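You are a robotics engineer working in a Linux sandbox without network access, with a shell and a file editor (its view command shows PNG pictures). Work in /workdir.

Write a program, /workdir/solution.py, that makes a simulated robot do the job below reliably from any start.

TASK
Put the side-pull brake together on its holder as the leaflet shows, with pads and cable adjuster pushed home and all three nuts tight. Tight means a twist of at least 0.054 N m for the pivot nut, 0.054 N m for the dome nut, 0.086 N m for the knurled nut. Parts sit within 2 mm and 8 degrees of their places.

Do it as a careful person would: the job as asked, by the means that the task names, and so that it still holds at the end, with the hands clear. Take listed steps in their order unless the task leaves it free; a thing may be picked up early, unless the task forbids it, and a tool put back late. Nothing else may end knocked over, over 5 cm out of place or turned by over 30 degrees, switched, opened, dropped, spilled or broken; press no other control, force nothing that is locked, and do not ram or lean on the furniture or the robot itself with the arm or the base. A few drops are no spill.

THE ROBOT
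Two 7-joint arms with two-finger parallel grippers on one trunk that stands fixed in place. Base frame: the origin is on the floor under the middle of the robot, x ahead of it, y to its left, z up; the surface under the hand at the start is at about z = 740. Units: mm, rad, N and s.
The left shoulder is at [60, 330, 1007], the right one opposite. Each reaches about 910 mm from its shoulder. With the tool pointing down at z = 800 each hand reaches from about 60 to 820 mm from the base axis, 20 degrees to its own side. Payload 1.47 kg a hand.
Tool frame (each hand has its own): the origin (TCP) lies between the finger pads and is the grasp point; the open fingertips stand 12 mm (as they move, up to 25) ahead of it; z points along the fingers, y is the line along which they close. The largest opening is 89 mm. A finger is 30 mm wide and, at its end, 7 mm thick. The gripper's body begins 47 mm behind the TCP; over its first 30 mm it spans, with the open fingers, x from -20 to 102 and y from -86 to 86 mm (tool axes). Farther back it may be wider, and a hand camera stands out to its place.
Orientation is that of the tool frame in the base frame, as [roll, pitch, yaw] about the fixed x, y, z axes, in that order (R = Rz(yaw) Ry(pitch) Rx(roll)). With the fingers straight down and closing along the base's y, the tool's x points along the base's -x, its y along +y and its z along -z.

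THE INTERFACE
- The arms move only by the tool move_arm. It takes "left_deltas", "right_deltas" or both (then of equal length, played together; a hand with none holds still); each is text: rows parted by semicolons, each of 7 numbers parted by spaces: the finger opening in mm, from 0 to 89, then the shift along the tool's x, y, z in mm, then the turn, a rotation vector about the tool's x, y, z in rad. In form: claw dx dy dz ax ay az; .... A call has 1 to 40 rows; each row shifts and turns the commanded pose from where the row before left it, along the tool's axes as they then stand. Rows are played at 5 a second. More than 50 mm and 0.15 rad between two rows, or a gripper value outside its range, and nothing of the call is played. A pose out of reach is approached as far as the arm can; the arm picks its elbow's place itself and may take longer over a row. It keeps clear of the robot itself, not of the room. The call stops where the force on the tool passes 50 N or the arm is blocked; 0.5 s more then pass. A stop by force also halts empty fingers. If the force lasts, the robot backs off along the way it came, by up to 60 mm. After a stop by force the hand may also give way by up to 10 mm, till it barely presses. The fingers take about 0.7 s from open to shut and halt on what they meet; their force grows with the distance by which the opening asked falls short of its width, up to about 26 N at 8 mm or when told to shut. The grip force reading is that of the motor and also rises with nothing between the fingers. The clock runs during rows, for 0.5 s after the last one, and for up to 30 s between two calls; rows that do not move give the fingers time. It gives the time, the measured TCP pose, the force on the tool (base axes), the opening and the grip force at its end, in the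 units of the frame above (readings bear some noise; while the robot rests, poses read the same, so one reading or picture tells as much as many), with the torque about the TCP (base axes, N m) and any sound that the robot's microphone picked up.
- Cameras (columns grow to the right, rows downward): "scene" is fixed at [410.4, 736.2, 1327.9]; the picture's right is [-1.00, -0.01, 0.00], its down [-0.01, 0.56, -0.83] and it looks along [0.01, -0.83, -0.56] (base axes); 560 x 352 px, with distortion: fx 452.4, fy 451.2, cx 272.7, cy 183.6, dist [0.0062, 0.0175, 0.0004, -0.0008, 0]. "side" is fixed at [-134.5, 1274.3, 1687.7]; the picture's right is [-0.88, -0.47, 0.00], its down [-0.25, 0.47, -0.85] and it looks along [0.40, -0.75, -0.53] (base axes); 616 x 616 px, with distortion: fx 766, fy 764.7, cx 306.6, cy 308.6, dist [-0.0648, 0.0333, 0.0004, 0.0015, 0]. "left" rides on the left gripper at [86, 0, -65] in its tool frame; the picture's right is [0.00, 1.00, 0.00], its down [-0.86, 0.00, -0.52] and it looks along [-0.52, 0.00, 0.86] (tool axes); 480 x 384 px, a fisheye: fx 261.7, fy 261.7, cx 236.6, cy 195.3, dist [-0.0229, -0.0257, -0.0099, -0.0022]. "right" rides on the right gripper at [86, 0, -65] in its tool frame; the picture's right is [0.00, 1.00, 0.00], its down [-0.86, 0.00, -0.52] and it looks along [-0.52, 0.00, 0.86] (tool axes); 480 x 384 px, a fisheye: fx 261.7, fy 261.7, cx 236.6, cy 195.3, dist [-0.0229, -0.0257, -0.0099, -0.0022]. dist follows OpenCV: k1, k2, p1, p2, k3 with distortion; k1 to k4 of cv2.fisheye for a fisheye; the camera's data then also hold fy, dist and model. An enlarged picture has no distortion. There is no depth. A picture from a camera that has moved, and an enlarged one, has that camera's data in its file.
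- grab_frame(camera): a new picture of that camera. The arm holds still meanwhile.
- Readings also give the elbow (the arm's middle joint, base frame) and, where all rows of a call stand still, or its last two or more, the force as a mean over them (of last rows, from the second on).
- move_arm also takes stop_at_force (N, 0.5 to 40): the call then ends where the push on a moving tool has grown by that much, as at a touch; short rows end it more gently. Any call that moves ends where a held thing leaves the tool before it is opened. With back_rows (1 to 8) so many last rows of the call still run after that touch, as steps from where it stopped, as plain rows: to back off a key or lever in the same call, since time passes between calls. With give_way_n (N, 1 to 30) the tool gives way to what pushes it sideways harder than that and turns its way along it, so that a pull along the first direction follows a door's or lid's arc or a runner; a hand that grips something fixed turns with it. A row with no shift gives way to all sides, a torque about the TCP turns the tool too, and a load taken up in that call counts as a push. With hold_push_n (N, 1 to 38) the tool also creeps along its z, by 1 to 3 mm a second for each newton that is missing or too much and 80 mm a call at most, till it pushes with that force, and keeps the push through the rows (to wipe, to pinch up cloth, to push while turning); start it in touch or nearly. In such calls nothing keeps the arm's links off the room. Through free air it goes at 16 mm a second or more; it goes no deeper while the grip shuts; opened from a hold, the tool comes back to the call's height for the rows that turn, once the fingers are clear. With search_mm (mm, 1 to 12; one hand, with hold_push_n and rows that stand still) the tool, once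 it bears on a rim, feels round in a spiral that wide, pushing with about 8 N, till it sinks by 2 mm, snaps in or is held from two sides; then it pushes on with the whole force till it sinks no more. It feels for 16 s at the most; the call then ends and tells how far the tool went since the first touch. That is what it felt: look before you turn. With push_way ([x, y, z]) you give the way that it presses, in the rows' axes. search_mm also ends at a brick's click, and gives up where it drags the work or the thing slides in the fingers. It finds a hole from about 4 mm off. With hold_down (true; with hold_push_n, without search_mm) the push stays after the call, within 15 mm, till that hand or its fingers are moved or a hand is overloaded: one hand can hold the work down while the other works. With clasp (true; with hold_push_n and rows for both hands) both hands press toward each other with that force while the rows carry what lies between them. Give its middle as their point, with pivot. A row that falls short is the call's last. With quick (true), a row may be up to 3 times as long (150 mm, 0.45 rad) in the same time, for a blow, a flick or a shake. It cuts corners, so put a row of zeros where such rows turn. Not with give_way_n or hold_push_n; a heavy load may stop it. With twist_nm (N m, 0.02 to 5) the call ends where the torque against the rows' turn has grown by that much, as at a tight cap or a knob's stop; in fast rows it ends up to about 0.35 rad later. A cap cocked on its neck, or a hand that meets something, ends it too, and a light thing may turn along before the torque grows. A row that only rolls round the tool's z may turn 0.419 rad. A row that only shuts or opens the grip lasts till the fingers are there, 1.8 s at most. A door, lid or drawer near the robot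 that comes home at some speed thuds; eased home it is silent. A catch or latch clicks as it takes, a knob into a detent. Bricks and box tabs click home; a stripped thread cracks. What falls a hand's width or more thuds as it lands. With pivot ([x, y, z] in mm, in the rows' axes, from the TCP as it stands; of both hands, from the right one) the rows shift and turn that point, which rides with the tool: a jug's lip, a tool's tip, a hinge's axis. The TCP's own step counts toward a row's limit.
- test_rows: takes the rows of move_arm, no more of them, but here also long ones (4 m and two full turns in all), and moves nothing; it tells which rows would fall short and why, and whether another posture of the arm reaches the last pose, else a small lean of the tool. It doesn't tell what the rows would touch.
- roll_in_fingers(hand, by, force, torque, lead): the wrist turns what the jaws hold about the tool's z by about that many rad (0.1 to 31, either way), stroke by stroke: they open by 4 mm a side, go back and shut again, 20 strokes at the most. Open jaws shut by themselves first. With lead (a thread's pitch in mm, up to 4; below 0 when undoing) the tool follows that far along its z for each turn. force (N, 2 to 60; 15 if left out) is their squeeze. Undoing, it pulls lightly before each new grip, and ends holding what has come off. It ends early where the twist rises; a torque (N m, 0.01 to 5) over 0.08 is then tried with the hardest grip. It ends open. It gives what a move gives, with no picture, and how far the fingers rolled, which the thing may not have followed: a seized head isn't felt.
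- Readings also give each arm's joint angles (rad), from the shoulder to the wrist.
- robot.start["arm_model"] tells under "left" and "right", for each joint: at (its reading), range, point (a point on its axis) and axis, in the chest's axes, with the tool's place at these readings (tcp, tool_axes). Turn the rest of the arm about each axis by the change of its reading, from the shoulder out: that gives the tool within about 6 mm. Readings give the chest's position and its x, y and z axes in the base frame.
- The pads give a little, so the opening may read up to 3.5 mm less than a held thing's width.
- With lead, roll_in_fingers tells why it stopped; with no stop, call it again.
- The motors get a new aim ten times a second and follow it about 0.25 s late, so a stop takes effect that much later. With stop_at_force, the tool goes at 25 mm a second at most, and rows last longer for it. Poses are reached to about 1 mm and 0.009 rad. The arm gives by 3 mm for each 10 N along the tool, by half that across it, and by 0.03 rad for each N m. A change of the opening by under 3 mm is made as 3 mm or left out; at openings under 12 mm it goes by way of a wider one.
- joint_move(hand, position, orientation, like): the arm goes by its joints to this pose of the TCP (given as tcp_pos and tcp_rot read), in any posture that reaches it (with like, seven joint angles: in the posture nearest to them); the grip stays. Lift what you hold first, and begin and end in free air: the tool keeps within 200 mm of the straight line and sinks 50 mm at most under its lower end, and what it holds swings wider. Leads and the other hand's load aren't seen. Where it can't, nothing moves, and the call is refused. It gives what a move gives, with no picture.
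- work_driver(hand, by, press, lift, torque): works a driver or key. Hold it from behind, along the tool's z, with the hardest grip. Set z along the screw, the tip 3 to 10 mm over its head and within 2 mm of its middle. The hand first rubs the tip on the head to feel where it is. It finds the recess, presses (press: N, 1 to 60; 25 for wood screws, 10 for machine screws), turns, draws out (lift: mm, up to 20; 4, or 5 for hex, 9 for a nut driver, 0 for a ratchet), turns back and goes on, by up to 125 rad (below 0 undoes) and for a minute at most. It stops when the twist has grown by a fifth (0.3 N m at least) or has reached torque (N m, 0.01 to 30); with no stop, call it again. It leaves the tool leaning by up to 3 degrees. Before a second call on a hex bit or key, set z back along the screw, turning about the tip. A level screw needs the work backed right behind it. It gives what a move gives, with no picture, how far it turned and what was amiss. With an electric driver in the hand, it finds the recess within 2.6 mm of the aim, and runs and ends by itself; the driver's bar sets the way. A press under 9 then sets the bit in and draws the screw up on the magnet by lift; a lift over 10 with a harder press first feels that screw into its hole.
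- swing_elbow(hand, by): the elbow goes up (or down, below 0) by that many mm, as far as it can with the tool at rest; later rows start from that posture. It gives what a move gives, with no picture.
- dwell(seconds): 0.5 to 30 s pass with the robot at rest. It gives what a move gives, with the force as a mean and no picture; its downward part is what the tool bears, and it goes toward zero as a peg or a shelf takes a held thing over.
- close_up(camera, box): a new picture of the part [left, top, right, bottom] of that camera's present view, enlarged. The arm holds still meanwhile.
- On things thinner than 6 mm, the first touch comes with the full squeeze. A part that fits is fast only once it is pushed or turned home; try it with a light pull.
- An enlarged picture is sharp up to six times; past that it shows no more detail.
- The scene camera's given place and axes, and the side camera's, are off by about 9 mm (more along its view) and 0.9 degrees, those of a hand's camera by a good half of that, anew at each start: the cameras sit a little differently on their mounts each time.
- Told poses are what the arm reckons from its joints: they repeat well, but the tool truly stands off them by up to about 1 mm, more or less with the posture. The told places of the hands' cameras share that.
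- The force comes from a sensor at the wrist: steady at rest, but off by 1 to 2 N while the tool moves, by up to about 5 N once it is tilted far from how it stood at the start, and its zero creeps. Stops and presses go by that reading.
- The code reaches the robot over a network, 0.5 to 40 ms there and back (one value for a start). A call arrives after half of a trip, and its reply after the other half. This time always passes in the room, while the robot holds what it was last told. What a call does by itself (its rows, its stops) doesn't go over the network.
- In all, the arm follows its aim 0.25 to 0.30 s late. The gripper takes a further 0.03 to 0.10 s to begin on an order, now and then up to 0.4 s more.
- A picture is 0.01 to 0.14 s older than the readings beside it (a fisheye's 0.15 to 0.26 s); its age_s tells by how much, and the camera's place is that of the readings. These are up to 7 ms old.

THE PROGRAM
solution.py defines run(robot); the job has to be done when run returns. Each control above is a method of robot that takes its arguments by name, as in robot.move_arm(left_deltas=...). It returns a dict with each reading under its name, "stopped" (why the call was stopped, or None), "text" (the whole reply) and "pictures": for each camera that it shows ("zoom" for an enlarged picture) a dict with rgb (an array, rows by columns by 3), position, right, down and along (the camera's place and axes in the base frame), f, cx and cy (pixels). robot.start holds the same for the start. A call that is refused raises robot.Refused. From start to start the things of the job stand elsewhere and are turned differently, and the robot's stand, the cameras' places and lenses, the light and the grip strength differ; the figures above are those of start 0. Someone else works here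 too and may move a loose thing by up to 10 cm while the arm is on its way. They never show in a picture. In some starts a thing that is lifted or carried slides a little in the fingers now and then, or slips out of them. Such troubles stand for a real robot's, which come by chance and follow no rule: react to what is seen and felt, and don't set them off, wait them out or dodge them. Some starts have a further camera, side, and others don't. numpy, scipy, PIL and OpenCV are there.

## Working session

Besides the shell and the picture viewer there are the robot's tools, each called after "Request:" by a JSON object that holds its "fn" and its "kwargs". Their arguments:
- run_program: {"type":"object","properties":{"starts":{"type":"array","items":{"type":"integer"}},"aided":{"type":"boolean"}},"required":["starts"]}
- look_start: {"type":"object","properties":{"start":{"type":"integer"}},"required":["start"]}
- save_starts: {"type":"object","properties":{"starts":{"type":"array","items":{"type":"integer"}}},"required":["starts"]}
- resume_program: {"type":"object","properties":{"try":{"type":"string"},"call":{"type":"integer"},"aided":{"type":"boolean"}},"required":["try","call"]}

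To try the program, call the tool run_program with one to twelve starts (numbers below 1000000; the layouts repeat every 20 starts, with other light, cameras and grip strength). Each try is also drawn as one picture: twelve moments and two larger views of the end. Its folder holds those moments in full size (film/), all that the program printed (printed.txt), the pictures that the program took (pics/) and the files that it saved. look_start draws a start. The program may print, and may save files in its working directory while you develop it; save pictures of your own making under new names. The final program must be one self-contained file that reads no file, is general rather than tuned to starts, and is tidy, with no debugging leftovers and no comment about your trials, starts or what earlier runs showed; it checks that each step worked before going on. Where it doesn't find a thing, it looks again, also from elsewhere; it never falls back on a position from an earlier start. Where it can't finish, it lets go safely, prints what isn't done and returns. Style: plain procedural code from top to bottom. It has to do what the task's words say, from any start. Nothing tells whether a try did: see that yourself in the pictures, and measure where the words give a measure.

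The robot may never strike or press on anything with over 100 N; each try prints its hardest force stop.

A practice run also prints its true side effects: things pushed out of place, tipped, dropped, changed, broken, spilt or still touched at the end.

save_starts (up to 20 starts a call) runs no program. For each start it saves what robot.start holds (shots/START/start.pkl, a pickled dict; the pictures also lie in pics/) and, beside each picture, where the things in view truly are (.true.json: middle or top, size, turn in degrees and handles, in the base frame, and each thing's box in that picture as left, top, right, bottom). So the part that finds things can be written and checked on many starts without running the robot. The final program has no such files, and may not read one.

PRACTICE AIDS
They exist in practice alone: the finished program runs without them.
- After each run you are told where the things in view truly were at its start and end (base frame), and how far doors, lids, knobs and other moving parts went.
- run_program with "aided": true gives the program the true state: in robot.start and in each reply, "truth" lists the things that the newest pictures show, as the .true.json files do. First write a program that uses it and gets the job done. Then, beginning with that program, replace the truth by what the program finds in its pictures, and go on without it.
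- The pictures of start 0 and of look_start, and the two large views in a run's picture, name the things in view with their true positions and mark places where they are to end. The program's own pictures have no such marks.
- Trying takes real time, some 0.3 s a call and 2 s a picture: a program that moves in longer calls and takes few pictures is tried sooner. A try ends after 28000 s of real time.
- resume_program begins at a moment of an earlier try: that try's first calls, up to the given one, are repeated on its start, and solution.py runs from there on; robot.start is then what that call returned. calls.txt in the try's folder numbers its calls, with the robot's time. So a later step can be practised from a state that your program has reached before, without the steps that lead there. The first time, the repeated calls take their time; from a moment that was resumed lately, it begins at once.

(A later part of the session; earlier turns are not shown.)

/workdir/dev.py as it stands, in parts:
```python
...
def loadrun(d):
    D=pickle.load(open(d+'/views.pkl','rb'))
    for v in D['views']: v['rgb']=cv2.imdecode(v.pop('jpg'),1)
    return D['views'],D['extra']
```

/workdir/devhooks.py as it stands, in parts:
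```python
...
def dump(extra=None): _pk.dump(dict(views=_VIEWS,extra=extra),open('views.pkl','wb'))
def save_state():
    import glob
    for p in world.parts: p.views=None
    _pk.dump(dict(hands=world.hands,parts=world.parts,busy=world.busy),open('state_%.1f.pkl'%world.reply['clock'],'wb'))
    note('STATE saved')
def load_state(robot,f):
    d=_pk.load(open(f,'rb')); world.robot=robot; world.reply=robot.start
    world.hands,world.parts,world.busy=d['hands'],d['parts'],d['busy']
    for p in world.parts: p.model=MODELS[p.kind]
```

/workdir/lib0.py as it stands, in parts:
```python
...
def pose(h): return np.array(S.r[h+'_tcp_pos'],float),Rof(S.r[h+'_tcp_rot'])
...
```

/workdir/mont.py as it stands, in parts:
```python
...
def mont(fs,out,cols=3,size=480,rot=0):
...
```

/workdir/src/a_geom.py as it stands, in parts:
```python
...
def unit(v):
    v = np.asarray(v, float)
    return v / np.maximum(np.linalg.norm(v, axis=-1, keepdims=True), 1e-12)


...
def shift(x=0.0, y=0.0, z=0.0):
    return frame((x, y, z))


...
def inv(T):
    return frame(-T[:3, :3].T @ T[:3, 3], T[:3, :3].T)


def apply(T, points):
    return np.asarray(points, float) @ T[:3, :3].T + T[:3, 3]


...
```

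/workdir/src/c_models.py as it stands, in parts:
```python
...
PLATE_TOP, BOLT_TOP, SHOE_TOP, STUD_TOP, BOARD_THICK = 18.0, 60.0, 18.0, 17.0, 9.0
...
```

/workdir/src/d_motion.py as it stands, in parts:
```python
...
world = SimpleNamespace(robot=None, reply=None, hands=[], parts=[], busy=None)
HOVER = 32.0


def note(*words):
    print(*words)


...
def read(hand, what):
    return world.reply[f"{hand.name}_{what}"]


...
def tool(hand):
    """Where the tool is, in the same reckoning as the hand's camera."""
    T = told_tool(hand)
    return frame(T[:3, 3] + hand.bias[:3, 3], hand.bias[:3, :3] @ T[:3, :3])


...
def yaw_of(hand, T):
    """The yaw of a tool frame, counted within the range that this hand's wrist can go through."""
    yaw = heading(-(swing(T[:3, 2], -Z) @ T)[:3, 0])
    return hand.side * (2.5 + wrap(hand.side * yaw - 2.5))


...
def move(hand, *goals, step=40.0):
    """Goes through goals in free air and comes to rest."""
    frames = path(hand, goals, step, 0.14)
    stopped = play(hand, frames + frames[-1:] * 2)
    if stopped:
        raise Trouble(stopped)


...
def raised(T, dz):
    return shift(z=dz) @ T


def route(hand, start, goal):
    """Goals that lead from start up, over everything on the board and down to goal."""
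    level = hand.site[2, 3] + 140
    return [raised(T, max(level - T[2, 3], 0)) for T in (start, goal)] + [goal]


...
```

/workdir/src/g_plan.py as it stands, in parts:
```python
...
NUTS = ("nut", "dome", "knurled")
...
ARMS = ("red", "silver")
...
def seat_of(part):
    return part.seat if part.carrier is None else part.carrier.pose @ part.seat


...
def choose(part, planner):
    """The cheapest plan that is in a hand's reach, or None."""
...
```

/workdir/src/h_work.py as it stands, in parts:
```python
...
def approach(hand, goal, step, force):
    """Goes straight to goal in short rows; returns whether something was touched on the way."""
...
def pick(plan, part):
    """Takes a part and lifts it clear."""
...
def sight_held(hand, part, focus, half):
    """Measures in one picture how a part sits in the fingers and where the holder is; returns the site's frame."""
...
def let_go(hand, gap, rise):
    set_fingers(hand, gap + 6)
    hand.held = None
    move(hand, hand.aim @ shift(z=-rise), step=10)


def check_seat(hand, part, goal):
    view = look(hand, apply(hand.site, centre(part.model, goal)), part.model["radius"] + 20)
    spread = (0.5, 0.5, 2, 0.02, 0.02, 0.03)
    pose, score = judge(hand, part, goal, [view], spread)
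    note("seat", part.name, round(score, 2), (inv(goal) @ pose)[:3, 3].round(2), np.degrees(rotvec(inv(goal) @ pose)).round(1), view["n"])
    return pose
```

```bash
cd /workdir && cat src/g_plan.py src/h_work.py src/i_job.py exp.py devhooks.py build.sh dev.py
```

```text
# ---------------------------------------------------------------- choosing grips

MAP_CORNER, MAP_SIZE = np.array([-340, -440]), (880, 640)
ROUND = ("spacer", "brass", "nylon", "steel", "knurled")
NUTS = ("nut", "dome", "knurled")
WASHERS = ("brass", "nylon", "steel")
ARMS = ("red", "silver")

# Where a part may be gripped: the point between the pads, the heading of the fingers' flat side (degrees), the
# part's width there, how far the fingertips reach past the point, and a cost.
GRIPS = {
    "spacer": [((0, 0, 4), a, 18, 2.5, 0) for a in range(0, 180, 15)],
    "knurled": [((0, 0, 4), a, 16, 2.2, 0) for a in range(0, 180, 15)],
    "nut": [((0, 0, 2.5), a, 10, 1.6, 0) for a in (0, 60, 120)],
    "dome": [((0, 0, 2.5), a, 10, 1.6, 0) for a in (0, 60, 120)],
    "spring": [((1.4, 0, 3), 90, 18.8, 3, 0)],
    "red": [((0, 0, 3), 76, 17.9, 3.8, 0), ((0.8, 29, 3), 93, 13.1, 3.8, 2),
            ((-7.6, -15.5, 3), 64, 17.3, 3.8, 1), ((-13.5, -23.3, 3), 44, 16.9, 3.8, 2)],
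    "silver": [((-13.8, 23.2, 3), 137, 17, 3.8, 0), ((-18.5, 26.7, 3), 147, 17.5, 3.8, 1),
               ((25.5, 33, 3), 70, 13.6, 3.8, 1)],
    "pad": [((0, 0, 38), 90, 13, 4, 0)],
    "adjuster": [((17.2, 0, 0), 0, 13, 2.5, 0)],
}
for kind, across in (("brass", 16.6), ("nylon", 16.8), ("steel", 14.8)):
    GRIPS[kind] = [((0, 0, 1), a, across, depth, cost) for a in range(0, 180, 15) for depth, cost in ((3.3, 0), (1, 3))]


def relief(without):
    """Height maps of the site without one part: widened a little, and widened by a comfortable margin."""
    cells = np.mgrid[:MAP_SIZE[0], :MAP_SIZE[1]][::-1].transpose(1, 2, 0) + MAP_CORNER
    heights = floor_at(cells).astype(np.float32)
    shape = HOLDER["shape"][1:] + RACK["shape"]
    for part in world.parts:
        if part is not without and part.pose is not None:
            shape = shape + placed(part.pose, part.model["shape"])
    bands = [loft[k:k + 2].reshape(-1, 3) for loft in shape for k in range(len(loft) - 1)]
    tops = np.full(MAP_SIZE, -99, np.float32)
    for band in sorted(bands, key=lambda b: b[:, 2].max()):
        cv2.fillConvexPoly(tops, cv2.convexHull(np.round(band[:, :2] - MAP_CORNER).astype(np.int32)), band[:, 2].max())
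    heights = np.maximum(heights, tops)
    leaflet = ((cells[..., 0] - BOARD[1] - 32) * 1.8 - BOARD_THICK).astype(np.float32)
    return [np.maximum(cv2.dilate(heights, cv2.getStructuringElement(cv2.MORPH_ELLIPSE, (n, n))), leaflet - gap)
            for n, gap in ((3, 14), (9, -8))]


def hand_points(opening):
    """Points on the edges and the front faces of the hand, in the tool's frame."""
    points = []
    for middle, half in zip(*hand_boxes(opening)):
        n = np.ceil(2 * half / (3.0 if half[1] < 7 else 9.0)).astype(int) + 1
        grid = np.stack(np.meshgrid(*[np.linspace(-1, 1, k) for k in n]), -1).reshape(-1, 3)
        on_edge = (np.abs(grid) > 0.999).sum(1) >= 2
        points.append(middle + half * grid[on_edge | (grid[:, 2] > 0.999) | (np.abs(grid[:, 0]) > 0.999)])
    return np.concatenate(points)


def overlap(heights, points):
    """How far points would have to rise to be clear of a height map."""
    cell = np.clip(np.round(points[:, 1::-1] - MAP_CORNER[::-1]).astype(int), 0, np.array(MAP_SIZE) - 1)
    return float((heights[cell[:, 0], cell[:, 1]] - points[:, 2]).max())


def crowding(maps, points):
    """The cost of how near the hand comes to other things."""
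    tight, roomy = overlap(maps[0], points), overlap(maps[1], points)
    return 30 * max(tight - 0.3, 0) + 1.5 * max(tight + 1, 0) + 0.6 * min(max(roomy - max(tight, 0), 0), 8)


def awkwardness(hand, T):
    """The cost of a tool frame's lean and of its yaw."""
    lean = np.degrees(np.arccos(np.clip(-T[2, 2], -1, 1)))
    yaw = hand.side * yaw_of(hand, T)
    return (lean / 25) ** 2 + 100 * max(lean - 66, 0) + 3 * max(0.2 - yaw, 0) + 2 * max(yaw - 3.3, 0)


def righted(kind, T):
    """The most upright of the poses that look the same as T."""
    middle = MODELS[kind]["middle"]
    if kind == "adjuster":
        up = T[2, :3]
        return T @ turn(X, np.arctan2(-up[1], up[2]))
    if T[2, 2] < 0 and kind not in ARMS + ("dome",):
        T = T @ shift(*middle) @ turn(X, np.pi) @ shift(*-middle)
    if kind in ROUND and tilt(T) > 0.02:
        T = T @ turn(Z, heading(T[2, :2]))
    return T


def grip_frame(point, yaw, gap, depth, pitch=0.0, roll=0.0, aside=0.0):
    angles = np.radians([yaw, pitch, roll])
    return (shift(*point) @ turn(Z, angles[0]) @ turn(Y, angles[1]) @ turn(X, angles[2]) @ DOWN
            @ shift(aside, 0, depth - tip(gap)))


def fitting_grips(kind):
    """Grips (tool frame in the part's frame, width, cost) with which a part can be fitted."""
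    variants = [(0, 0, 0, 0)]
    if kind in ARMS:
        variants += [(0, roll, 0, 2) for roll in (-12, 12)] + [(pitch, 0, 0, 3) for pitch in (-7, 7)]
    elif kind in WASHERS + ("spacer", "pad"):
        variants += [(0, 0, aside, 1.5 + abs(aside) / 6) for aside in (-11, -6, 6, 11)]
    return [(grip_frame(point, yaw + half, gap, depth, pitch, roll, aside), gap, cost + extra)
            for point, yaw, gap, depth, cost in GRIPS[kind] for half in (0, 180)
            for pitch, roll, aside, extra in variants]


def turning_grips(kind):
    """Slanted grips with which a part that lies on its side can be set upright."""
    spots = [(point, yaw, gap) for point, yaw, gap, _, _ in GRIPS[kind] if kind not in ROUND or yaw == 0]
    if kind == "pad":
        spots = [((0, 0, 32), 90, 13), ((2, 0, 32), 0, 11.5)]
    elif kind == "adjuster":
        spots = [((6.5, 0, 0), 0, 13)]
    elif kind in ("nut", "dome"):
        spots += [((0, 0, 2.5), a, 11.6) for a in (30, 90, 150)]
    return [(grip_frame(point, yaw + half, gap, depth, pitch, 0, aside), gap, abs(aside) / 12 + 4 - depth)
            for point, yaw, gap in spots for half in (0, 180) for pitch in range(-120, 121, 15)
            for depth in (3, 4) for aside in (-12.5, -8, 0, 8, 12.5)]


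def takeable(hand, part, grips, maps):
    """The grips that reach a part where it lies, each with its opening and its cost."""
    found, points = [], {}
    for G, gap, cost in grips:
        T = part.pose @ G
        cost += awkwardness(hand, T)
        if cost < 40 and abs(T[2, 1]) < 0.6:
            for play, extra in ((4, 0), (2, 2.5)):
                opening = round(gap + 2 * play)
                if opening not in points:
                    points[opening] = hand_points(opening)
                found.append((cost + extra + crowding(maps, apply(T, points[opening])), G, gap, opening))
    return sorted((f for f in found if f[0] < 40), key=lambda f: f[0])[:80]


def seat_of(part):
    return part.seat if part.carrier is None else part.carrier.pose @ part.seat


def seat_turns(part):
    """The poses on its seat that are all right for a part."""
    if part.kind in ROUND + NUTS:
        return [seat_of(part) @ turn(Z, a) for a in np.arange(24) * np.pi / 12]
    return [seat_of(part)]


def fitting_plans(hand, part, maps):
    """Ways for a hand to take a part and fit it."""
    plans = []
    for cost, G, gap, opening in takeable(hand, part, fitting_grips(part.kind), maps):
        points = apply(G, hand_points(gap + 6))
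        options = []
        for S in seat_turns(part):
            lift = max(overlap(maps[0], apply(S, points)) + 0.5, 0) if part.kind in WASHERS else 0
            S = raised(S, min(lift, 3.5))
            yaw = hand.side * yaw_of(hand, S @ G)
            options.append((crowding(maps, apply(S, points)) + awkwardness(hand, S @ G) + abs(yaw - 1.6) / 2, S))
        extra, S = min(options, key=lambda o: o[0])
        plans.append(SimpleNamespace(hand=hand, cost=cost + extra, grip=G, gap=gap, opening=opening, goal=S))
    return plans


def free_spot(maps, near, radius):
    """The nearest place on the bare board with room around it."""
    bare = (np.abs(maps[0]) < 0.01).astype(np.uint8)
    room = cv2.distanceTransform(bare, cv2.DIST_L2, 3)
    cells = np.argwhere(room >= min(radius, room.max()))[:, ::-1] + MAP_CORNER
    return np.r_[cells[np.linalg.norm(cells - near[:2], axis=1).argmin()], 0]


def turning_plans(hand, part, maps):
    """Ways for a hand to take a part and set it down upright, or so nearly that it tips the right way."""
    spot = free_spot(maps, centre(part.model, part.pose), part.model["radius"] + 22)
    leans, drop = {"pad": ((0,), 0.5), "dome": ((0, 15), 6)}.get(part.kind, ((0, 20, 40), 14))
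    plans = []
    for cost, G, gap, opening in takeable(hand, part, turning_grips(part.kind), maps)[:40]:
        points = apply(G, hand_points(gap + 8))
        for lean in leans:
            U = swing(part.pose[:3, 2], Z) @ part.pose
            U = turn(unit(np.cross(Z, part.pose[:3, 2])), min(np.radians(lean), tilt(part.pose))) @ U
            options = []
            for a in np.arange(12) * np.pi / 6:
                S = turn(Z, a) @ U
                S = shift(*spot - np.r_[centre(part.model, S)[:2], apply(S, part.model["points"])[:, 2].min()]) @ S
                lift = max(overlap(maps[0], apply(S, points)) + 1, 0)
                outward = (S @ G)[:2, 2] @ unit((1, -0.5 * hand.side))
                options.append((lift / 2 + 50 * max(lift - drop, 0) + awkwardness(hand, S @ G) - 2 * outward
                                + crowding(maps, apply(raised(S, lift), points)), raised(S, lift)))
            for extra, S in sorted(options, key=lambda o: o[0])[:2]:
                plans.append(SimpleNamespace(hand=hand, cost=cost + extra + lean / 12, grip=G, gap=gap,
                                             opening=opening, goal=S))
    return plans


def choose(part, planner):
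    """The cheapest plan that is in a hand's reach, or None."""
    maps = relief(part)
    plans = []
    for hand in world.hands:
        across = max(-hand.side * apply(hand.site, centre(part.model, part.pose))[1], 0)
        for plan in planner(hand, part, maps):
            plan.cost += across / 40 + 0.5 * (hand is not world.busy)
            plans.append(plan)
    failed = []
    for plan in sorted((p for p in plans if p.cost < 45), key=lambda p: p.cost):
        hand = plan.hand
        start, end = hand.site @ part.pose @ plan.grip, hand.site @ plan.goal @ plan.grip
        if any(h is hand and np.linalg.norm(rotvec(inv(F) @ T)) < 0.3 and np.linalg.norm((F - T)[:3, 3]) < 30
               for h, F in failed for T in (start, end)):
            continue
        take_turn(hand)
        there = route(hand, hand.aim, start @ shift(z=-HOVER)) + [start]
        if not reachable(hand, there):
            failed.append((hand, start))
        elif not reachable(hand, there + route(hand, start, end)):
            failed.append((hand, end))
        else:
            return plan
    return None


# ---------------------------------------------------------------- taking and fitting

def approach(hand, goal, step, force):
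    """Goes straight to goal in short rows; returns whether something was touched on the way."""
    frames = path(hand, [goal], step, 0.02)
    stopped = play(hand, frames, stop_at_force=force) if frames else None
    if stopped and "as much as was asked" not in stopped:
        raise Trouble(stopped)
    play(hand, [hand.aim] * 2)
    return bool(stopped)


def pick(plan, part):
    """Takes a part and lifts it clear."""
    hand, model = plan.hand, part.model
    goals = route(hand, hand.aim, hand.site @ part.pose @ plan.grip @ shift(z=-HOVER))
    move(hand, goals[0])
    hand.opening = plan.opening
    move(hand, *goals[1:])
    view = look(hand, apply(hand.site, centre(model, part.pose)), model["radius"] + 12)
    spread = (2, 2, 1, 0.02, 0.02, 0.03) if part.kind in ARMS else (2, 2, 1e-3, 1e-5, 1e-5, 0.04)
    pose, score = judge(hand, part, part.pose, [view], spread, (22, 15, 10, 6, 4, 3))
    note("hover", part.name, round(score, 2), (centre(model, pose) - centre(model, part.pose)).round(1), view["n"])
    if score < 0.38:
        raise Trouble(f"the {part.name} is not where it was")
    part.pose = pose
    goal = hand.site @ pose @ plan.grip
    move(hand, goal @ shift(z=-20))
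    touched = approach(hand, goal @ shift(z=-5), 3, 5) or approach(hand, goal, 1, 3)
    miss = inv(goal) @ tool(hand)
    note("reached", touched, miss[:3, 3].round(2), read(hand, "ft_force"))
    if miss[2, 3] < -2:
        move(hand, hand.aim @ shift(z=-HOVER))
        raise Trouble(f"the fingers could not get round the {part.name}")
    hand.held = inv(plan.grip @ shift(miss[0, 3], 0, miss[2, 3]))
    set_fingers(hand, 0)
    note("closed", width(hand), plan.gap, read(hand, "grasp_force"), read(hand, "ft_force"))
    part.pose = None
    move(hand, hand.aim @ shift(z=-4), step=2)
    move(hand, raised(hand.aim, 30), step=10)
    if not plan.gap - 5 < width(hand) < plan.gap + 2.5:
        raise Trouble(f"the {part.name} is not in the fingers")


def sight_held(hand, part, focus, half):
    """Measures in one picture how a part sits in the fingers and where the holder is; returns the site's frame."""
    model = part.model
    view = look(hand, focus, half)
    C, mount = site_in(hand, view), inv(hand.mount)
    pivot = centre(model, hand.held)
    spread = (1.5, 1, 1.5, 0.05, 0.05, 0.04) if part.kind in ARMS else (1.5, 1, 1e-3, 0.01, 0.05, 0.04)

    def held(q):
        return shift(*pivot) @ nudge(q) @ shift(*-pivot) @ hand.held

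    q, quality = fit(lambda q: [(view, model, mount @ held(q), own_fingers(hand, view))], np.zeros(6), spread,
                     (16, 11, 7, 5, 3, 3), 4)
    hand.held = held(q)
    things = [(HOLDER, np.eye(4))] + [(p.model, p.pose) for p in world.parts if p.fitted]
    hiding = own_fingers(hand, view) + [(model, mount @ hand.held)]

    def sights(r):
        return [(view, m, C @ nudge(r) @ T, hiding + [(n, C @ U) for n, U in things if U is not T]) for m, T in things]

    r, site_quality = fit(sights, np.zeros(6), (0.7, 0.7, 0.5, 0.002, 0.002, 0.003), (8, 5, 3, 3))
    note("held", part.name, q[:3].round(2), np.degrees(q[3:]).round(1), round(quality, 2), "site", r[:3].round(2), round(site_quality, 2), view["n"])
    return hand.site @ nudge(r), quality


def lower_onto_pin(plan, part, top):
    """Threads a held part over the bolt or the stud, whose end is at height top, down to the planned goal."""
    hand = plan.hand
    entry = raised(plan.goal, top - plan.goal[2, 3])
    move(hand, *route(hand, hand.aim, hand.site @ raised(entry, 9) @ inv(hand.held)))
    site, quality = sight_held(hand, part, apply(hand.site, entry[:3, 3] - 6 * Z), 70 if part.kind in ARMS else 45)
    move(hand, site @ raised(entry, 4) @ inv(hand.held))
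    note("above", (inv(site @ entry) @ tool(hand) @ hand.held)[:3, 3].round(2))
    touched = approach(hand, site @ raised(entry, -3) @ inv(hand.held), 0.8, 4)
    note("entry", touched, (inv(site @ entry) @ tool(hand) @ hand.held)[:3, 3].round(2), read(hand, "ft_force"))
    if part.kind in NUTS or touched:
        return site
    touched = (approach(hand, site @ raised(plan.goal, 3) @ inv(hand.held), 2, 6)
               or approach(hand, site @ plan.goal @ inv(hand.held), 0.8, 4))
    note("down", touched, (inv(site @ plan.goal) @ tool(hand) @ hand.held)[:3, 3].round(2), read(hand, "ft_force"))
    return site


def let_go(hand, gap, rise):
    set_fingers(hand, gap + 6)
    hand.held = None
    move(hand, hand.aim @ shift(z=-rise), step=10)


def check_seat(hand, part, goal):
    view = look(hand, apply(hand.site, centre(part.model, goal)), part.model["radius"] + 20)
    spread = (0.5, 0.5, 2, 0.02, 0.02, 0.03)
    pose, score = judge(hand, part, goal, [view], spread)
    note("seat", part.name, round(score, 2), (inv(goal) @ pose)[:3, 3].round(2), np.degrees(rotvec(inv(goal) @ pose)).round(1), view["n"])
    return pose


# ---------------------------------------------------------------- the job

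def list_parts():
    """The parts in the leaflet's order, with their seats and, for those kept on the board's pegs, their places."""
    parts = {}
    stack = PLATE_TOP + np.cumsum([0, 8, 6, 2, 6, 2, 6, 2, 5])
    for name, kind, carrier, seat in (
            ("pivot spacer", "spacer", None, shift(z=stack[0])),
            ("return spring", "spring", None, shift(z=stack[1])),
            ("first brass washer", "brass", None, shift(z=stack[2])),
            ("red arm", "red", None, shift(z=stack[3]) @ turn(Z, 0.012)),
            ("nylon washer", "nylon", None, shift(z=stack[4])),
            ("silver arm", "silver", None, shift(z=stack[5]) @ turn(Z, -0.012)),
            ("second brass washer", "brass", None, shift(z=stack[6])),
            ("pivot nut", "nut", None, shift(z=stack[7])),
            ("dome nut", "dome", None, shift(z=stack[8])),
            ("red arm's pad", "pad", "red arm", shift(SHOE_X, 6.6 - SHOE_BACK, -14) @ turn(Z, -np.pi / 2)),
            ("silver arm's pad", "pad", "silver arm", shift(SHOE_X, SHOE_BACK - 6.6, -22) @ turn(Z, np.pi / 2)),
            ("cable adjuster", "adjuster", "silver arm", shift(*BARREL[:3, 3])),
            ("cable washer", "steel", "red arm", shift(*STUD, 6)),
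            ("knurled nut", "knurled", "red arm", shift(*STUD, 8))):
        pose = shift(*PEGS[name], PEG_TOP) if name in PEGS else CRADLE if kind == "adjuster" else None
        parts[name] = SimpleNamespace(name=name, kind=kind, model=MODELS[kind], carrier=parts.get(carrier),
                                      seat=seat, pose=pose, fitted=False)
    return list(parts.values())


def survey_places(hand):
    return [(x, hand.side * y, 0) for x, y in ((55, 90), (55, 280), (-135, 280), (-135, 90))]


def prepare(robot):
    world.robot, world.reply, world.parts = robot, robot.start, list_parts()
    world.hands = [new_hand("right"), new_hand("left")]
    world.busy = world.hands[1]
    for hand in world.hands:
        calibrate(hand)
        search(hand, survey_places(hand), world.parts)
def run(robot):
    try:
        prepare(robot)
        for p in world.parts: note(p.name, None if p.pose is None else (apply(world.hands[0].site,centre(p.model,p.pose)).round(1),round(np.degrees(tilt(p.pose)))))
        for part in world.parts[:7]:
            plan=choose(part,fitting_plans)
            note('PLAN',part.name,plan.hand.name,round(plan.cost,1),plan.opening,plan.grip[:3,3].round(1),'yaws',round(yaw_of(plan.hand,part.pose@plan.grip),2),round(yaw_of(plan.hand,plan.goal@plan.grip),2),plan.goal[2,3].round(1))
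            pick(plan,part); lower_onto_pin(plan,part,BOLT_TOP); let_go(plan.hand,plan.gap,45)
            goal=raised(plan.goal,seat_of(part)[2,3]-plan.goal[2,3])
            part.pose=check_seat(plan.hand,part,goal); part.pose=goal; part.fitted=True
            save_state()
    finally: dump()


# ======== development hooks
import pickle as _pk
np.set_printoptions(precision=2,suppress=True,linewidth=200)
_LOG=open('log.txt','w'); _VIEWS=[]; TAG=['']
np.set_printoptions(legacy='1.25')
def note(*w): print('%.0f'%world.reply['clock'],*w,file=_LOG,flush=True)
_picture=picture
def picture(hand,window):
    v=_picture(hand,window)
    k={a:b for a,b in v.items() if a!='rgb'}; k['jpg']=cv2.imencode('.png',v['rgb'])[1]; k['tag']=TAG[0]; k['mount']=hand.mount; k['hand']=hand.name; k['board']=hand.board; k['site']=hand.site; k['clock']=world.reply['clock']; k['n']=v['n']=len(_VIEWS)
    _VIEWS.append(k); return v
def dump(extra=None): _pk.dump(dict(views=_VIEWS,extra=extra),open('views.pkl','wb'))
def save_state():
    import glob
    for p in world.parts: p.views=None
    _pk.dump(dict(hands=world.hands,parts=world.parts,busy=world.busy),open('state_%.1f.pkl'%world.reply['clock'],'wb'))
    note('STATE saved')
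def load_state(robot,f):
    d=_pk.load(open(f,'rb')); world.robot=robot; world.reply=robot.start
    world.hands,world.parts,world.busy=d['hands'],d['parts'],d['busy']
    for p in world.parts: p.model=MODELS[p.kind]
#!/bin/sh
cd /workdir; cat src/[a-y]_*.py devhooks.py ${1:-exp.py} > solution.py; python3 -c "import ast;ast.parse(open('solution.py').read())"
import pickle,json,glob,sys
for _f in sorted(glob.glob('/workdir/src/[a-y]_*.py')): exec(compile(open(_f).read(),_f,'exec'))
from PIL import Image
from mont import mont
np.set_printoptions(precision=2,suppress=True,linewidth=160)
def told(z):
    R=np.c_[z['right'],z['down'],z['along']]; u,_,v=np.linalg.svd(R)
    return frame(z['position'],u@v)
def loadv(f):
    z=json.load(open(f+'.json')); z['rgb']=np.array(Image.open(f+'.png').convert('RGB')); z['told']=told(z); z['cam']=z['told']; return z
def loadp(f):
    P=pickle.load(open(f,'rb'))
    for z in P: z['told']=told(z); z['cam']=z['told']
    return P
def draw(view,items,scale=1,img=None,crop=False):
    im=cv2.resize(view['rgb'],None,fx=scale,fy=scale,interpolation=cv2.INTER_CUBIC) if img is None else img
    U=[]
    for it in items:
        model,T=it[:2]; covers=it[2] if len(it)>2 else ()
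        uv=outline(view,model,T,covers,4/scale)[1]; U.append(uv)
        for u in uv:
            x,y=np.round((u+0.5)*scale-0.5).astype(int); im[y:y+1,x:x+1]=(0,255,0)
            if scale==1: im[y:y+1,x:x+2]=(0,255,0)
    if crop:
        U=np.concatenate(U)*scale; lo=U.min(0);hi=U.max(0);c=(lo+hi)/2;r=(hi-lo).max()/2+15
        im=cv2.getRectSubPix(im,(int(2*r),int(2*r)),(float(int(c[0]))+.5,float(int(c[1]))+.5))
    return im
def fitshape(build,p0,ps,sights,q0,qs,reaches=(10,7,5,4,3,3,3),spacing=4,verbose=True):
    """joint fit of shape params p (dict of arrays) and pose params q; sights(q)->[(view,key,T,covers)], build(p)->{key:model}"""
    keys=list(p0); sizes=[np.size(p0[k]) for k in keys]
    flat=lambda d:np.concatenate([np.broadcast_to(np.array(d[k],float),np.shape(p0[k])).ravel() for k in keys])
    def un(v):
        o={};i=0
        for k,n in zip(keys,sizes): o[k]=v[i:i+n].reshape(np.shape(p0[k])) if np.ndim(p0[k]) else v[i]; i+=n
        return o
    x0=np.r_[flat(p0),q0]; sp=np.r_[flat({k:ps.get(k,ps.get('*',1.0)) for k in keys}),qs]; n=sum(sizes); x=x0.copy()
    for reach in reaches:
        M=build(un(x[:n])); found=[]
        for view,key,T,covers in sights(x[n:]):
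            pts,uv,nr,rim,(ei,sh)=outline(view,M[key],T,covers,spacing)
            off,cl=find_edges(view,uv,nr,reach) if len(uv) else (np.zeros(0),np.zeros(0))
            found.append((ei,sh,nr,(uv*nr).sum(1)+off,cl))
        cl=np.concatenate([f[4] for f in found])
        def misses(x,M=None):
            M=M or build(un(x[:n])); o=[]
            for (view,key,T,_),(ei,sh,nr,t,_) in zip(sights(x[n:]),found):
                e=M[key]['edges'][ei]; o.append((project(view,apply(T,e[:,0]+(e[:,1]-e[:,0])*sh[:,None]))*nr).sum(1)-t)
            return np.concatenate(o)
        m=misses(x,M)
        J=np.stack([(misses(x+1e-4*sp*d,M if i>=n else None)-m)*1e4 if sp[i]>1e-5 else 0*m for i,d in enumerate(np.eye(len(x)))],1)
        st=np.zeros(len(x))
        for w in (0.6*reach,0.4*reach,0.25*reach,0.25*reach):
            W=0.1*cl/(1+((m+J@st)/w)**2)**2
            st=-np.linalg.solve((J.T*W)@J+np.eye(len(x)),(J.T*W)@m+(x-x0)/np.maximum(sp,1e-9))
        x=x+st*sp; r=m+J@st
        if verbose: print(reach,'quality %.3f'%np.mean(cl*np.exp(-.5*(r/1.2)**2)),'med %.2f'%np.median(np.abs(r[cl>.5])),len(r))
    return un(x[:n]),x[n:]
def show(p):
    for k,v in p.items(): print(k,'=',np.round(v,2).tolist())
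def rect(view,T,half,n=480,grid=2):
    g=(np.arange(n)+.5)/n*2*half-half; xx,yy=np.meshgrid(g,-g)
    uv=project(view,apply(T,np.stack([xx,yy,0*xx],-1))).astype(np.float32)
    im=cv2.remap(view['rgb'],uv,None,cv2.INTER_CUBIC)
    if grid:
      for a in np.arange(-(half//grid)*grid,half,grid):
        for b in np.arange(-(half//grid)*grid,half,grid):
            i=int((half-b)/2/half*n); j=int((a+half)/2/half*n)
            im[i:i+2,j:j+2]=(255,0,255) if a==0 or b==0 else (0,255,0)
    return im
def loadrun(d):
    D=pickle.load(open(d+'/views.pkl','rb'))
    for v in D['views']: v['rgb']=cv2.imdecode(v.pop('jpg'),1)
    return D['views'],D['extra']
```

```bash
cd /workdir && ls runs | tail -8; ls runs/013_start2; cat runs/013_start2/log.txt; tail -30 runs/013_start2/calls.txt | cut -c1-260; ls; ls start0/pics
```

```text
009_start5
009_start7
010_start0
010_start11
010_start3
011_start0
012_start2
013_start2
calls.txt
film
film.png
log.txt
pics
printed.txt
solution.py
state_217.2.pkl
state_249.5.pkl
views.pkl
14 calibrated right 4 [ 2.2 -0.1  4.3  1.4 -2.6 -1.   0.8  0.6 -3.  -0.3 -0.1  0.1 -0. ] 0.63 [533.64  29.11 749.01]
38 examined [  77. -163.    5.] [('red', 0.71)]
51 examined [-110. -223.    5.] [('silver', 0.72)]
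61 examined [ -22. -251.    5.] [('pad', 0.26), ('spacer', 0.19)]
71 examined [ 179. -211.    5.] [('pad', 0.25), ('spacer', 0.25)]
80 examined [-107. -250.    5.] [('pad', 0.25), ('spacer', 0.27)]
93 examined [-74.  38.   5.] [('pad', 0.0), ('spacer', 0.0)]
104 examined [-136. -250.    5.] [('pad', 0.21), ('spacer', 0.27)]
116 examined [-105.  -21.    5.] [('knurled', 0.81)]
133 calibrated left 4 [ -2.9  -3.   17.6  -1.1  -2.    1.5   6.2  -3.8 -15.5  -4.3  -0.2  -0.1  -0. ] 0.61 [535.3   30.88 750.43]
157 examined [-10.  91.   5.] [('pad', 0.76), ('spacer', 0.41)]
170 examined [ 99. 140.   5.] [('pad', 0.27), ('spacer', 0.63)]
182 examined [-190.   66.    5.] [('pad', 0.8)]
182 pivot spacer (array([631.3, 170. , 753. ]), 0)
182 return spring (array([584. , 169.1, 760. ]), 0)
182 first brass washer (array([518.6, 154.1, 758. ]), 0)
182 red arm (array([ 588.6, -148.9,  759.2]), 16)
182 nylon washer (array([518.5, 199.1, 758. ]), 0)
182 silver arm (array([ 412.2, -212.7,  751.4]), 14)
182 second brass washer (array([518.5, 244.1, 758. ]), 0)
182 pivot nut (array([458.5, 244.1, 759.5]), 0)
182 dome nut (array([458.5, 199.1, 762.5]), 0)
182 red arm's pad (array([514.1, 123.5, 770. ]), 0)
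182 silver arm's pad (array([342. ,  94.3, 761. ]), 0)
182 cable adjuster (array([390.6, 244. , 755.5]), 0)
182 cable washer (array([458.6, 154.1, 758. ]), 0)
182 knurled nut (array([428.3,   8.1, 753. ]), 0)
182 PLAN pivot spacer left 0.0 26 [ 0.   0.  26.1] yaws 0.68 1.57 18.0
191 hover pivot spacer 0.55 [-0.5 -0.3 -0. ] 48
198 reached False [-0.06 -0.11  0.05] [-0.4, 0.3, 0.1]
199 closed 17.9 18 27.4 [-0.2, 0.1, -0.1]
206 held pivot spacer [ 0.28 -0.13  0.  ] [ 0.   0.8 -0.1] 0.76 site [-0.44  0.64 -0.59] 0.63 49
207 above [ 0.08 -0.15  3.88]
210 entry False [-0.22  0.69 -2.42] [0.1, -2.3, 1.3]
213 down True [-0.03  0.76 30.98] [1.5, -3.9, -2.0]
217 seat pivot spacer 0.54 [0.25 0.06 0.52] [0.4 0.1 0.1] 50
217 STATE saved
217 PLAN return spring left 0.0 27 [ 1.4  0.  24.6] yaws 1.57 1.57 26.0
221 hover return spring 0.72 [-1.   0.4 -0. ] 51
228 reached False [ 0.03 -0.57 -0.04] [-0.2, 0.5, 0.0]
229 closed 18.5 18.8 27.7 [-0.5, 0.2, 0.0]
235 held return spring [-0.35 -0.23  0.  ] [-0.   0.4  1.3] 0.63 site [-0.35  0.52 -0.57] 0.66 52
236 above [ 0.03 -0.16  4.16]
239 entry False [ 0.43 -0.15 -3.24] [-0.5, 0.3, -0.1]
246 down False [-0.29 -0.55  0.16] [0.1, 0.4, 0.4]
250 seat return spring 0.04 [-0.29  0.06 -0.28] [0.  0.2 0.5] 53
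250 STATE saved
250 PLAN first brass washer left 1.8 25 [ 0.   0.  22.3] yaws 1.05 1.57 32.4
258 hover first brass washer 0.62 [-1.4 -0.3 -0. ] 54
264 reached False [ 0.29 -0.24 -0.51] [-0.2, 0.2, 0.2]
266 closed 16.8 16.6 28.2 [0.0, 0.3, 0.3]
175 226.7 s move_arm
176 227.7 s move_arm
177 229.2 s move_arm
178 230.6 s move_arm
179 232.2 s move_arm
180 234.7 s move_arm
181 234.8 s close_up
182 236.1 s move_arm
183 238.5 s move_arm
184 239.4 s move_arm
185 242.8 s move_arm
186 243.8 s move_arm
187 245.2 s move_arm
188 246.1 s move_arm
189 247.5 s move_arm
190 249.5 s move_arm
191 249.5 s close_up
192 254.3 s test_rows
193 254.4 s test_rows
194 255.8 s move_arm
195 257.9 s move_arm
196 258.0 s close_up
197 259.2 s move_arm
198 260.8 s move_arm
199 261.8 s move_arm
200 263.4 s move_arm
201 264.3 s move_arm
202 265.9 s move_arm
203 267.3 s move_arm
204 268.6 s move_arm
D3.pkl
build.sh
collect.py
dev.py
devhooks.py
exp.py
lib0.py
m_holder.py
m_holder2.py
m_holder3.py
m_red.py
m_silver.py
m_small.py
m_small2.py
m_stand.py
mont.py
pics
runs
shots
solution.py
src
start0
t1.py
t2.py
t3.py
t4.py
t5.py
t6.py
t7.py
tr.py
tri.py
000_left.json
000_left.png
000_right.json
000_right.png
000_scene.json
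000_scene.png
000_side.json
000_side.png
```

View /workdir/start0/pics/000_scene.png

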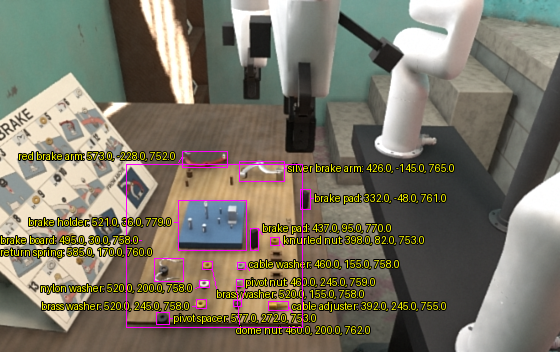

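View /workdir/runs/013_start2/film.png

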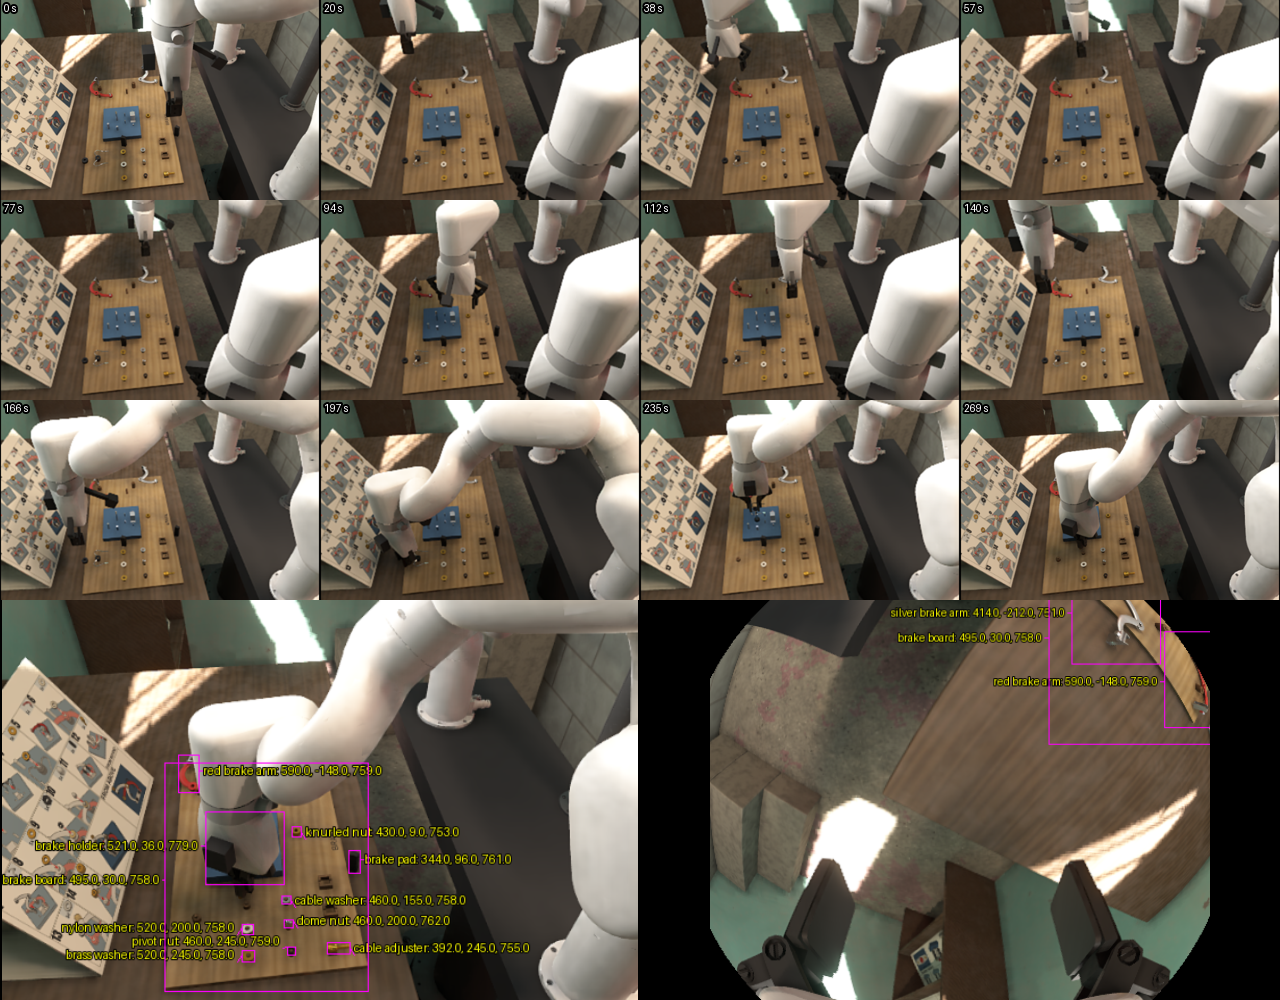

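```bash
cd /workdir && cat runs/013_start2/printed.txt | tail -20; ls runs/013_start2/film; ls runs/013_start2/pics | tail -5; cat > t8.py <<'E'
from dev import *
V,_=loadrun(sys.argv[1]); idx=[int(a) for a in sys.argv[2:]]
mont([V[i]['rgb'] for i in idx],'pics/a.png',min(len(idx),3),500)
E
python3 t8.py runs/013_start2 49 50 52 53 54; cat mont.py tr.py
```

```text
Traceback (most recent call last):
  File "solution.py", line 1384, in run
    pick(plan,part); lower_onto_pin(plan,part,BOLT_TOP); let_go(plan.hand,plan.gap,45)
    ~~~~^^^^^^^^^^^
  File "solution.py", line 1254, in pick
    move(hand, raised(hand.aim, 30), step=10)
    ~~~~^^^^^^^^^^^^^^^^^^^^^^^^^^^^^^^^^^^^^
  File "solution.py", line 580, in move
    raise Trouble(stopped)
<run_path>.Trouble: stopped in row 5 (left hand): the held thing left the tool; the commanded pose is now the measured one
00_0s.png
01_20s.png
02_38s.png
03_57s.png
04_77s.png
05_94s.png
06_112s.png
07_140s.png
08_166s.png
09_197s.png
10_235s.png
11_269s.png
211_zoom.png
222_zoom.json
222_zoom.png
227_zoom.json
227_zoom.png
import sys
from PIL import Image, ImageDraw
def mont(fs,out,cols=3,size=480,rot=0):
    ims=[Image.open(f).convert('RGB') if isinstance(f,str) else Image.fromarray(f) for f in fs]
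    rows=(len(ims)+cols-1)//cols
    h=max(int(i.size[1]*size/i.size[0]) for i in ims)
    W=Image.new('RGB',(size*min(cols,len(ims)),h*rows))
    for k,i in enumerate(ims):
        i=i.resize((size,int(i.size[1]*size/i.size[0])),Image.LANCZOS)
        if rot: i=i.rotate(rot)
        if isinstance(fs[k],str): ImageDraw.Draw(i).text((3,3),fs[k].split('/')[-1][:-4],fill=(255,255,0))
        W.paste(i,(size*(k%cols),h*(k//cols)))
    W.save(out)
if __name__=='__main__':
    mont(sys.argv[4:],sys.argv[1],int(sys.argv[2]),int(sys.argv[3]))
import json,glob,pickle
def truth(s):
    best={}
    out=[]
    for c in ['scene','right','left','side']:
        try: t=json.load(open(f'shots/{s}/pics/000_{c}.true.json'))['things']
        except: continue
        for x in t:
            k=(x['name'],tuple(x['centre']))
            if k not in best: best[k]=x; out.append(x)
    return out
if __name__=='__main__':
  for s in range(20):
    st=pickle.load(open(f'shots/{s}/start.pkl','rb'))
    print('==',s,list(st['pictures']),st['left_tcp_pos'],st['right_tcp_pos'],st['chest position'],st['pictures']['scene']['position'])
    print('; '.join(f"{x['name'].replace('brake ','')} {[int(v) for v in x['centre']]} y{x['yaw']:.0f} t{x['tilt']}" for x in sorted(truth(s),key=lambda x:x['name'])))
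```

View /workdir/pics/a.png

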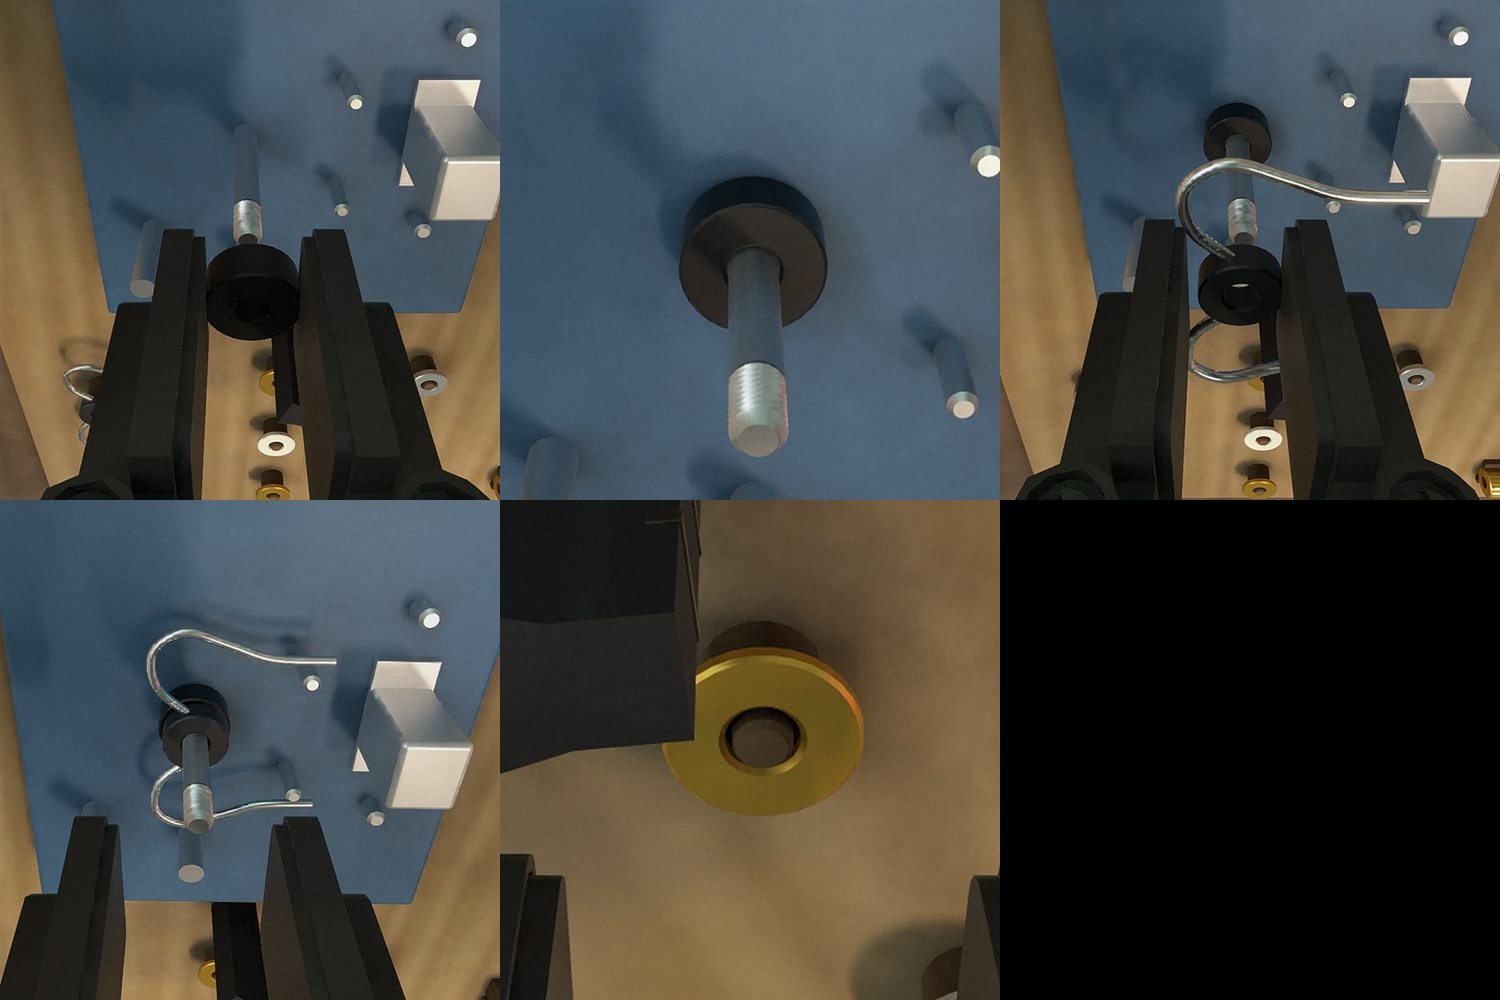

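```bash
cd /workdir && python3 - <<'E'
s=open('src/h_work.py').read()
old=s[s.index('def lower_onto_pin'):s.index('def let_go')]
new='''def force(hand):
    return np.array(read(hand, "ft_force"))


def slide(hand, goal, step, limit, zero):
    """Goes along a pin or a slot to goal, yielding to side forces; returns how far it stopped short."""
    way = unit(goal[:3, 3] - hand.aim[:3, 3])
    for _ in range(4):
        goal = shift(*hand.aim[:3, 3] + way * (way @ (goal - hand.aim)[:3, 3]) - goal[:3, 3]) @ goal
        touched = approach(hand, goal, step, limit)
        push = force(hand) - zero
        aside = push - way * (way @ push)
        short = way @ (goal - tool(hand))[:3, 3]
        note("slide", touched, round(short, 2), push.round(1))
        if np.linalg.norm(aside) > 1.5:
            hand.aim = shift(*aside / SIDE_STIFFNESS + 0.2 * unit(aside)) @ hand.aim
        if not touched or short < 0.6 or np.linalg.norm(aside) < 1.0 < -way @ push:
            break
    return short


def lower_onto_pin(plan, part, top):
    """Threads a held part over the bolt or the stud, whose end is at height top, down to the planned goal."""
    hand = plan.hand
    entry = raised(plan.goal, top - plan.goal[2, 3])
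    move(hand, *route(hand, hand.aim, hand.site @ raised(entry, 9) @ inv(hand.held)))
    site, quality = sight_held(hand, part, apply(hand.site, entry[:3, 3] - 6 * Z), 70 if part.kind in ARMS else 45)
    move(hand, site @ raised(entry, 4) @ inv(hand.held))
    zero = force(hand)
    note("above", (inv(site @ entry) @ tool(hand) @ hand.held)[:3, 3].round(2))
    short = slide(hand, site @ raised(entry, -3) @ inv(hand.held), 0.8, 4, zero)
    note("entry", (inv(site @ entry) @ tool(hand) @ hand.held)[:3, 3].round(2), read(hand, "ft_force"))
    if part.kind in NUTS or short > 1.5:
        return site
    if slide(hand, site @ raised(plan.goal, 3) @ inv(hand.held), 2, 8, zero) < 1.5:
        slide(hand, site @ plan.goal @ inv(hand.held), 0.8, 4, zero)
    note("down", (inv(site @ plan.goal) @ tool(hand) @ hand.held)[:3, 3].round(2), read(hand, "ft_force"))
    return site


'''
s=s.replace(old,new)
open('src/h_work.py','w').write(s)
s=open('src/d_motion.py').read()
s=s.replace("HOVER = 32.0\n","HOVER = 32.0\nSIDE_STIFFNESS = 6.7\n")
open('src/d_motion.py','w').write(s)
E
cat > exp.py <<'E'
def do(part):
    plan=choose(part,fitting_plans)
    note('PLAN',part.name,plan.hand.name,round(plan.cost,1),plan.opening,plan.grip[:3,3].round(1),'yaws',round(yaw_of(plan.hand,part.pose@plan.grip),2),round(yaw_of(plan.hand,plan.goal@plan.grip),2),plan.goal[2,3].round(1))
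    pick(plan,part); lower_onto_pin(plan,part,BOLT_TOP); let_go(plan.hand,plan.gap,45)
    goal=raised(plan.goal,seat_of(part)[2,3]-plan.goal[2,3])
    part.pose=check_seat(plan.hand,part,goal); part.pose=goal; part.fitted=True
    save_state()
def run(robot):
    try:
        load_state(robot,'/workdir/runs/013_start2/state_249.5.pkl')
        P=world.parts
        P[2].pose,P[6].pose=P[6].pose,P[2].pose
        for part in P[2:7]:
            do(part)
    finally: dump()
E
./build.sh
```

```text
(no output)
```

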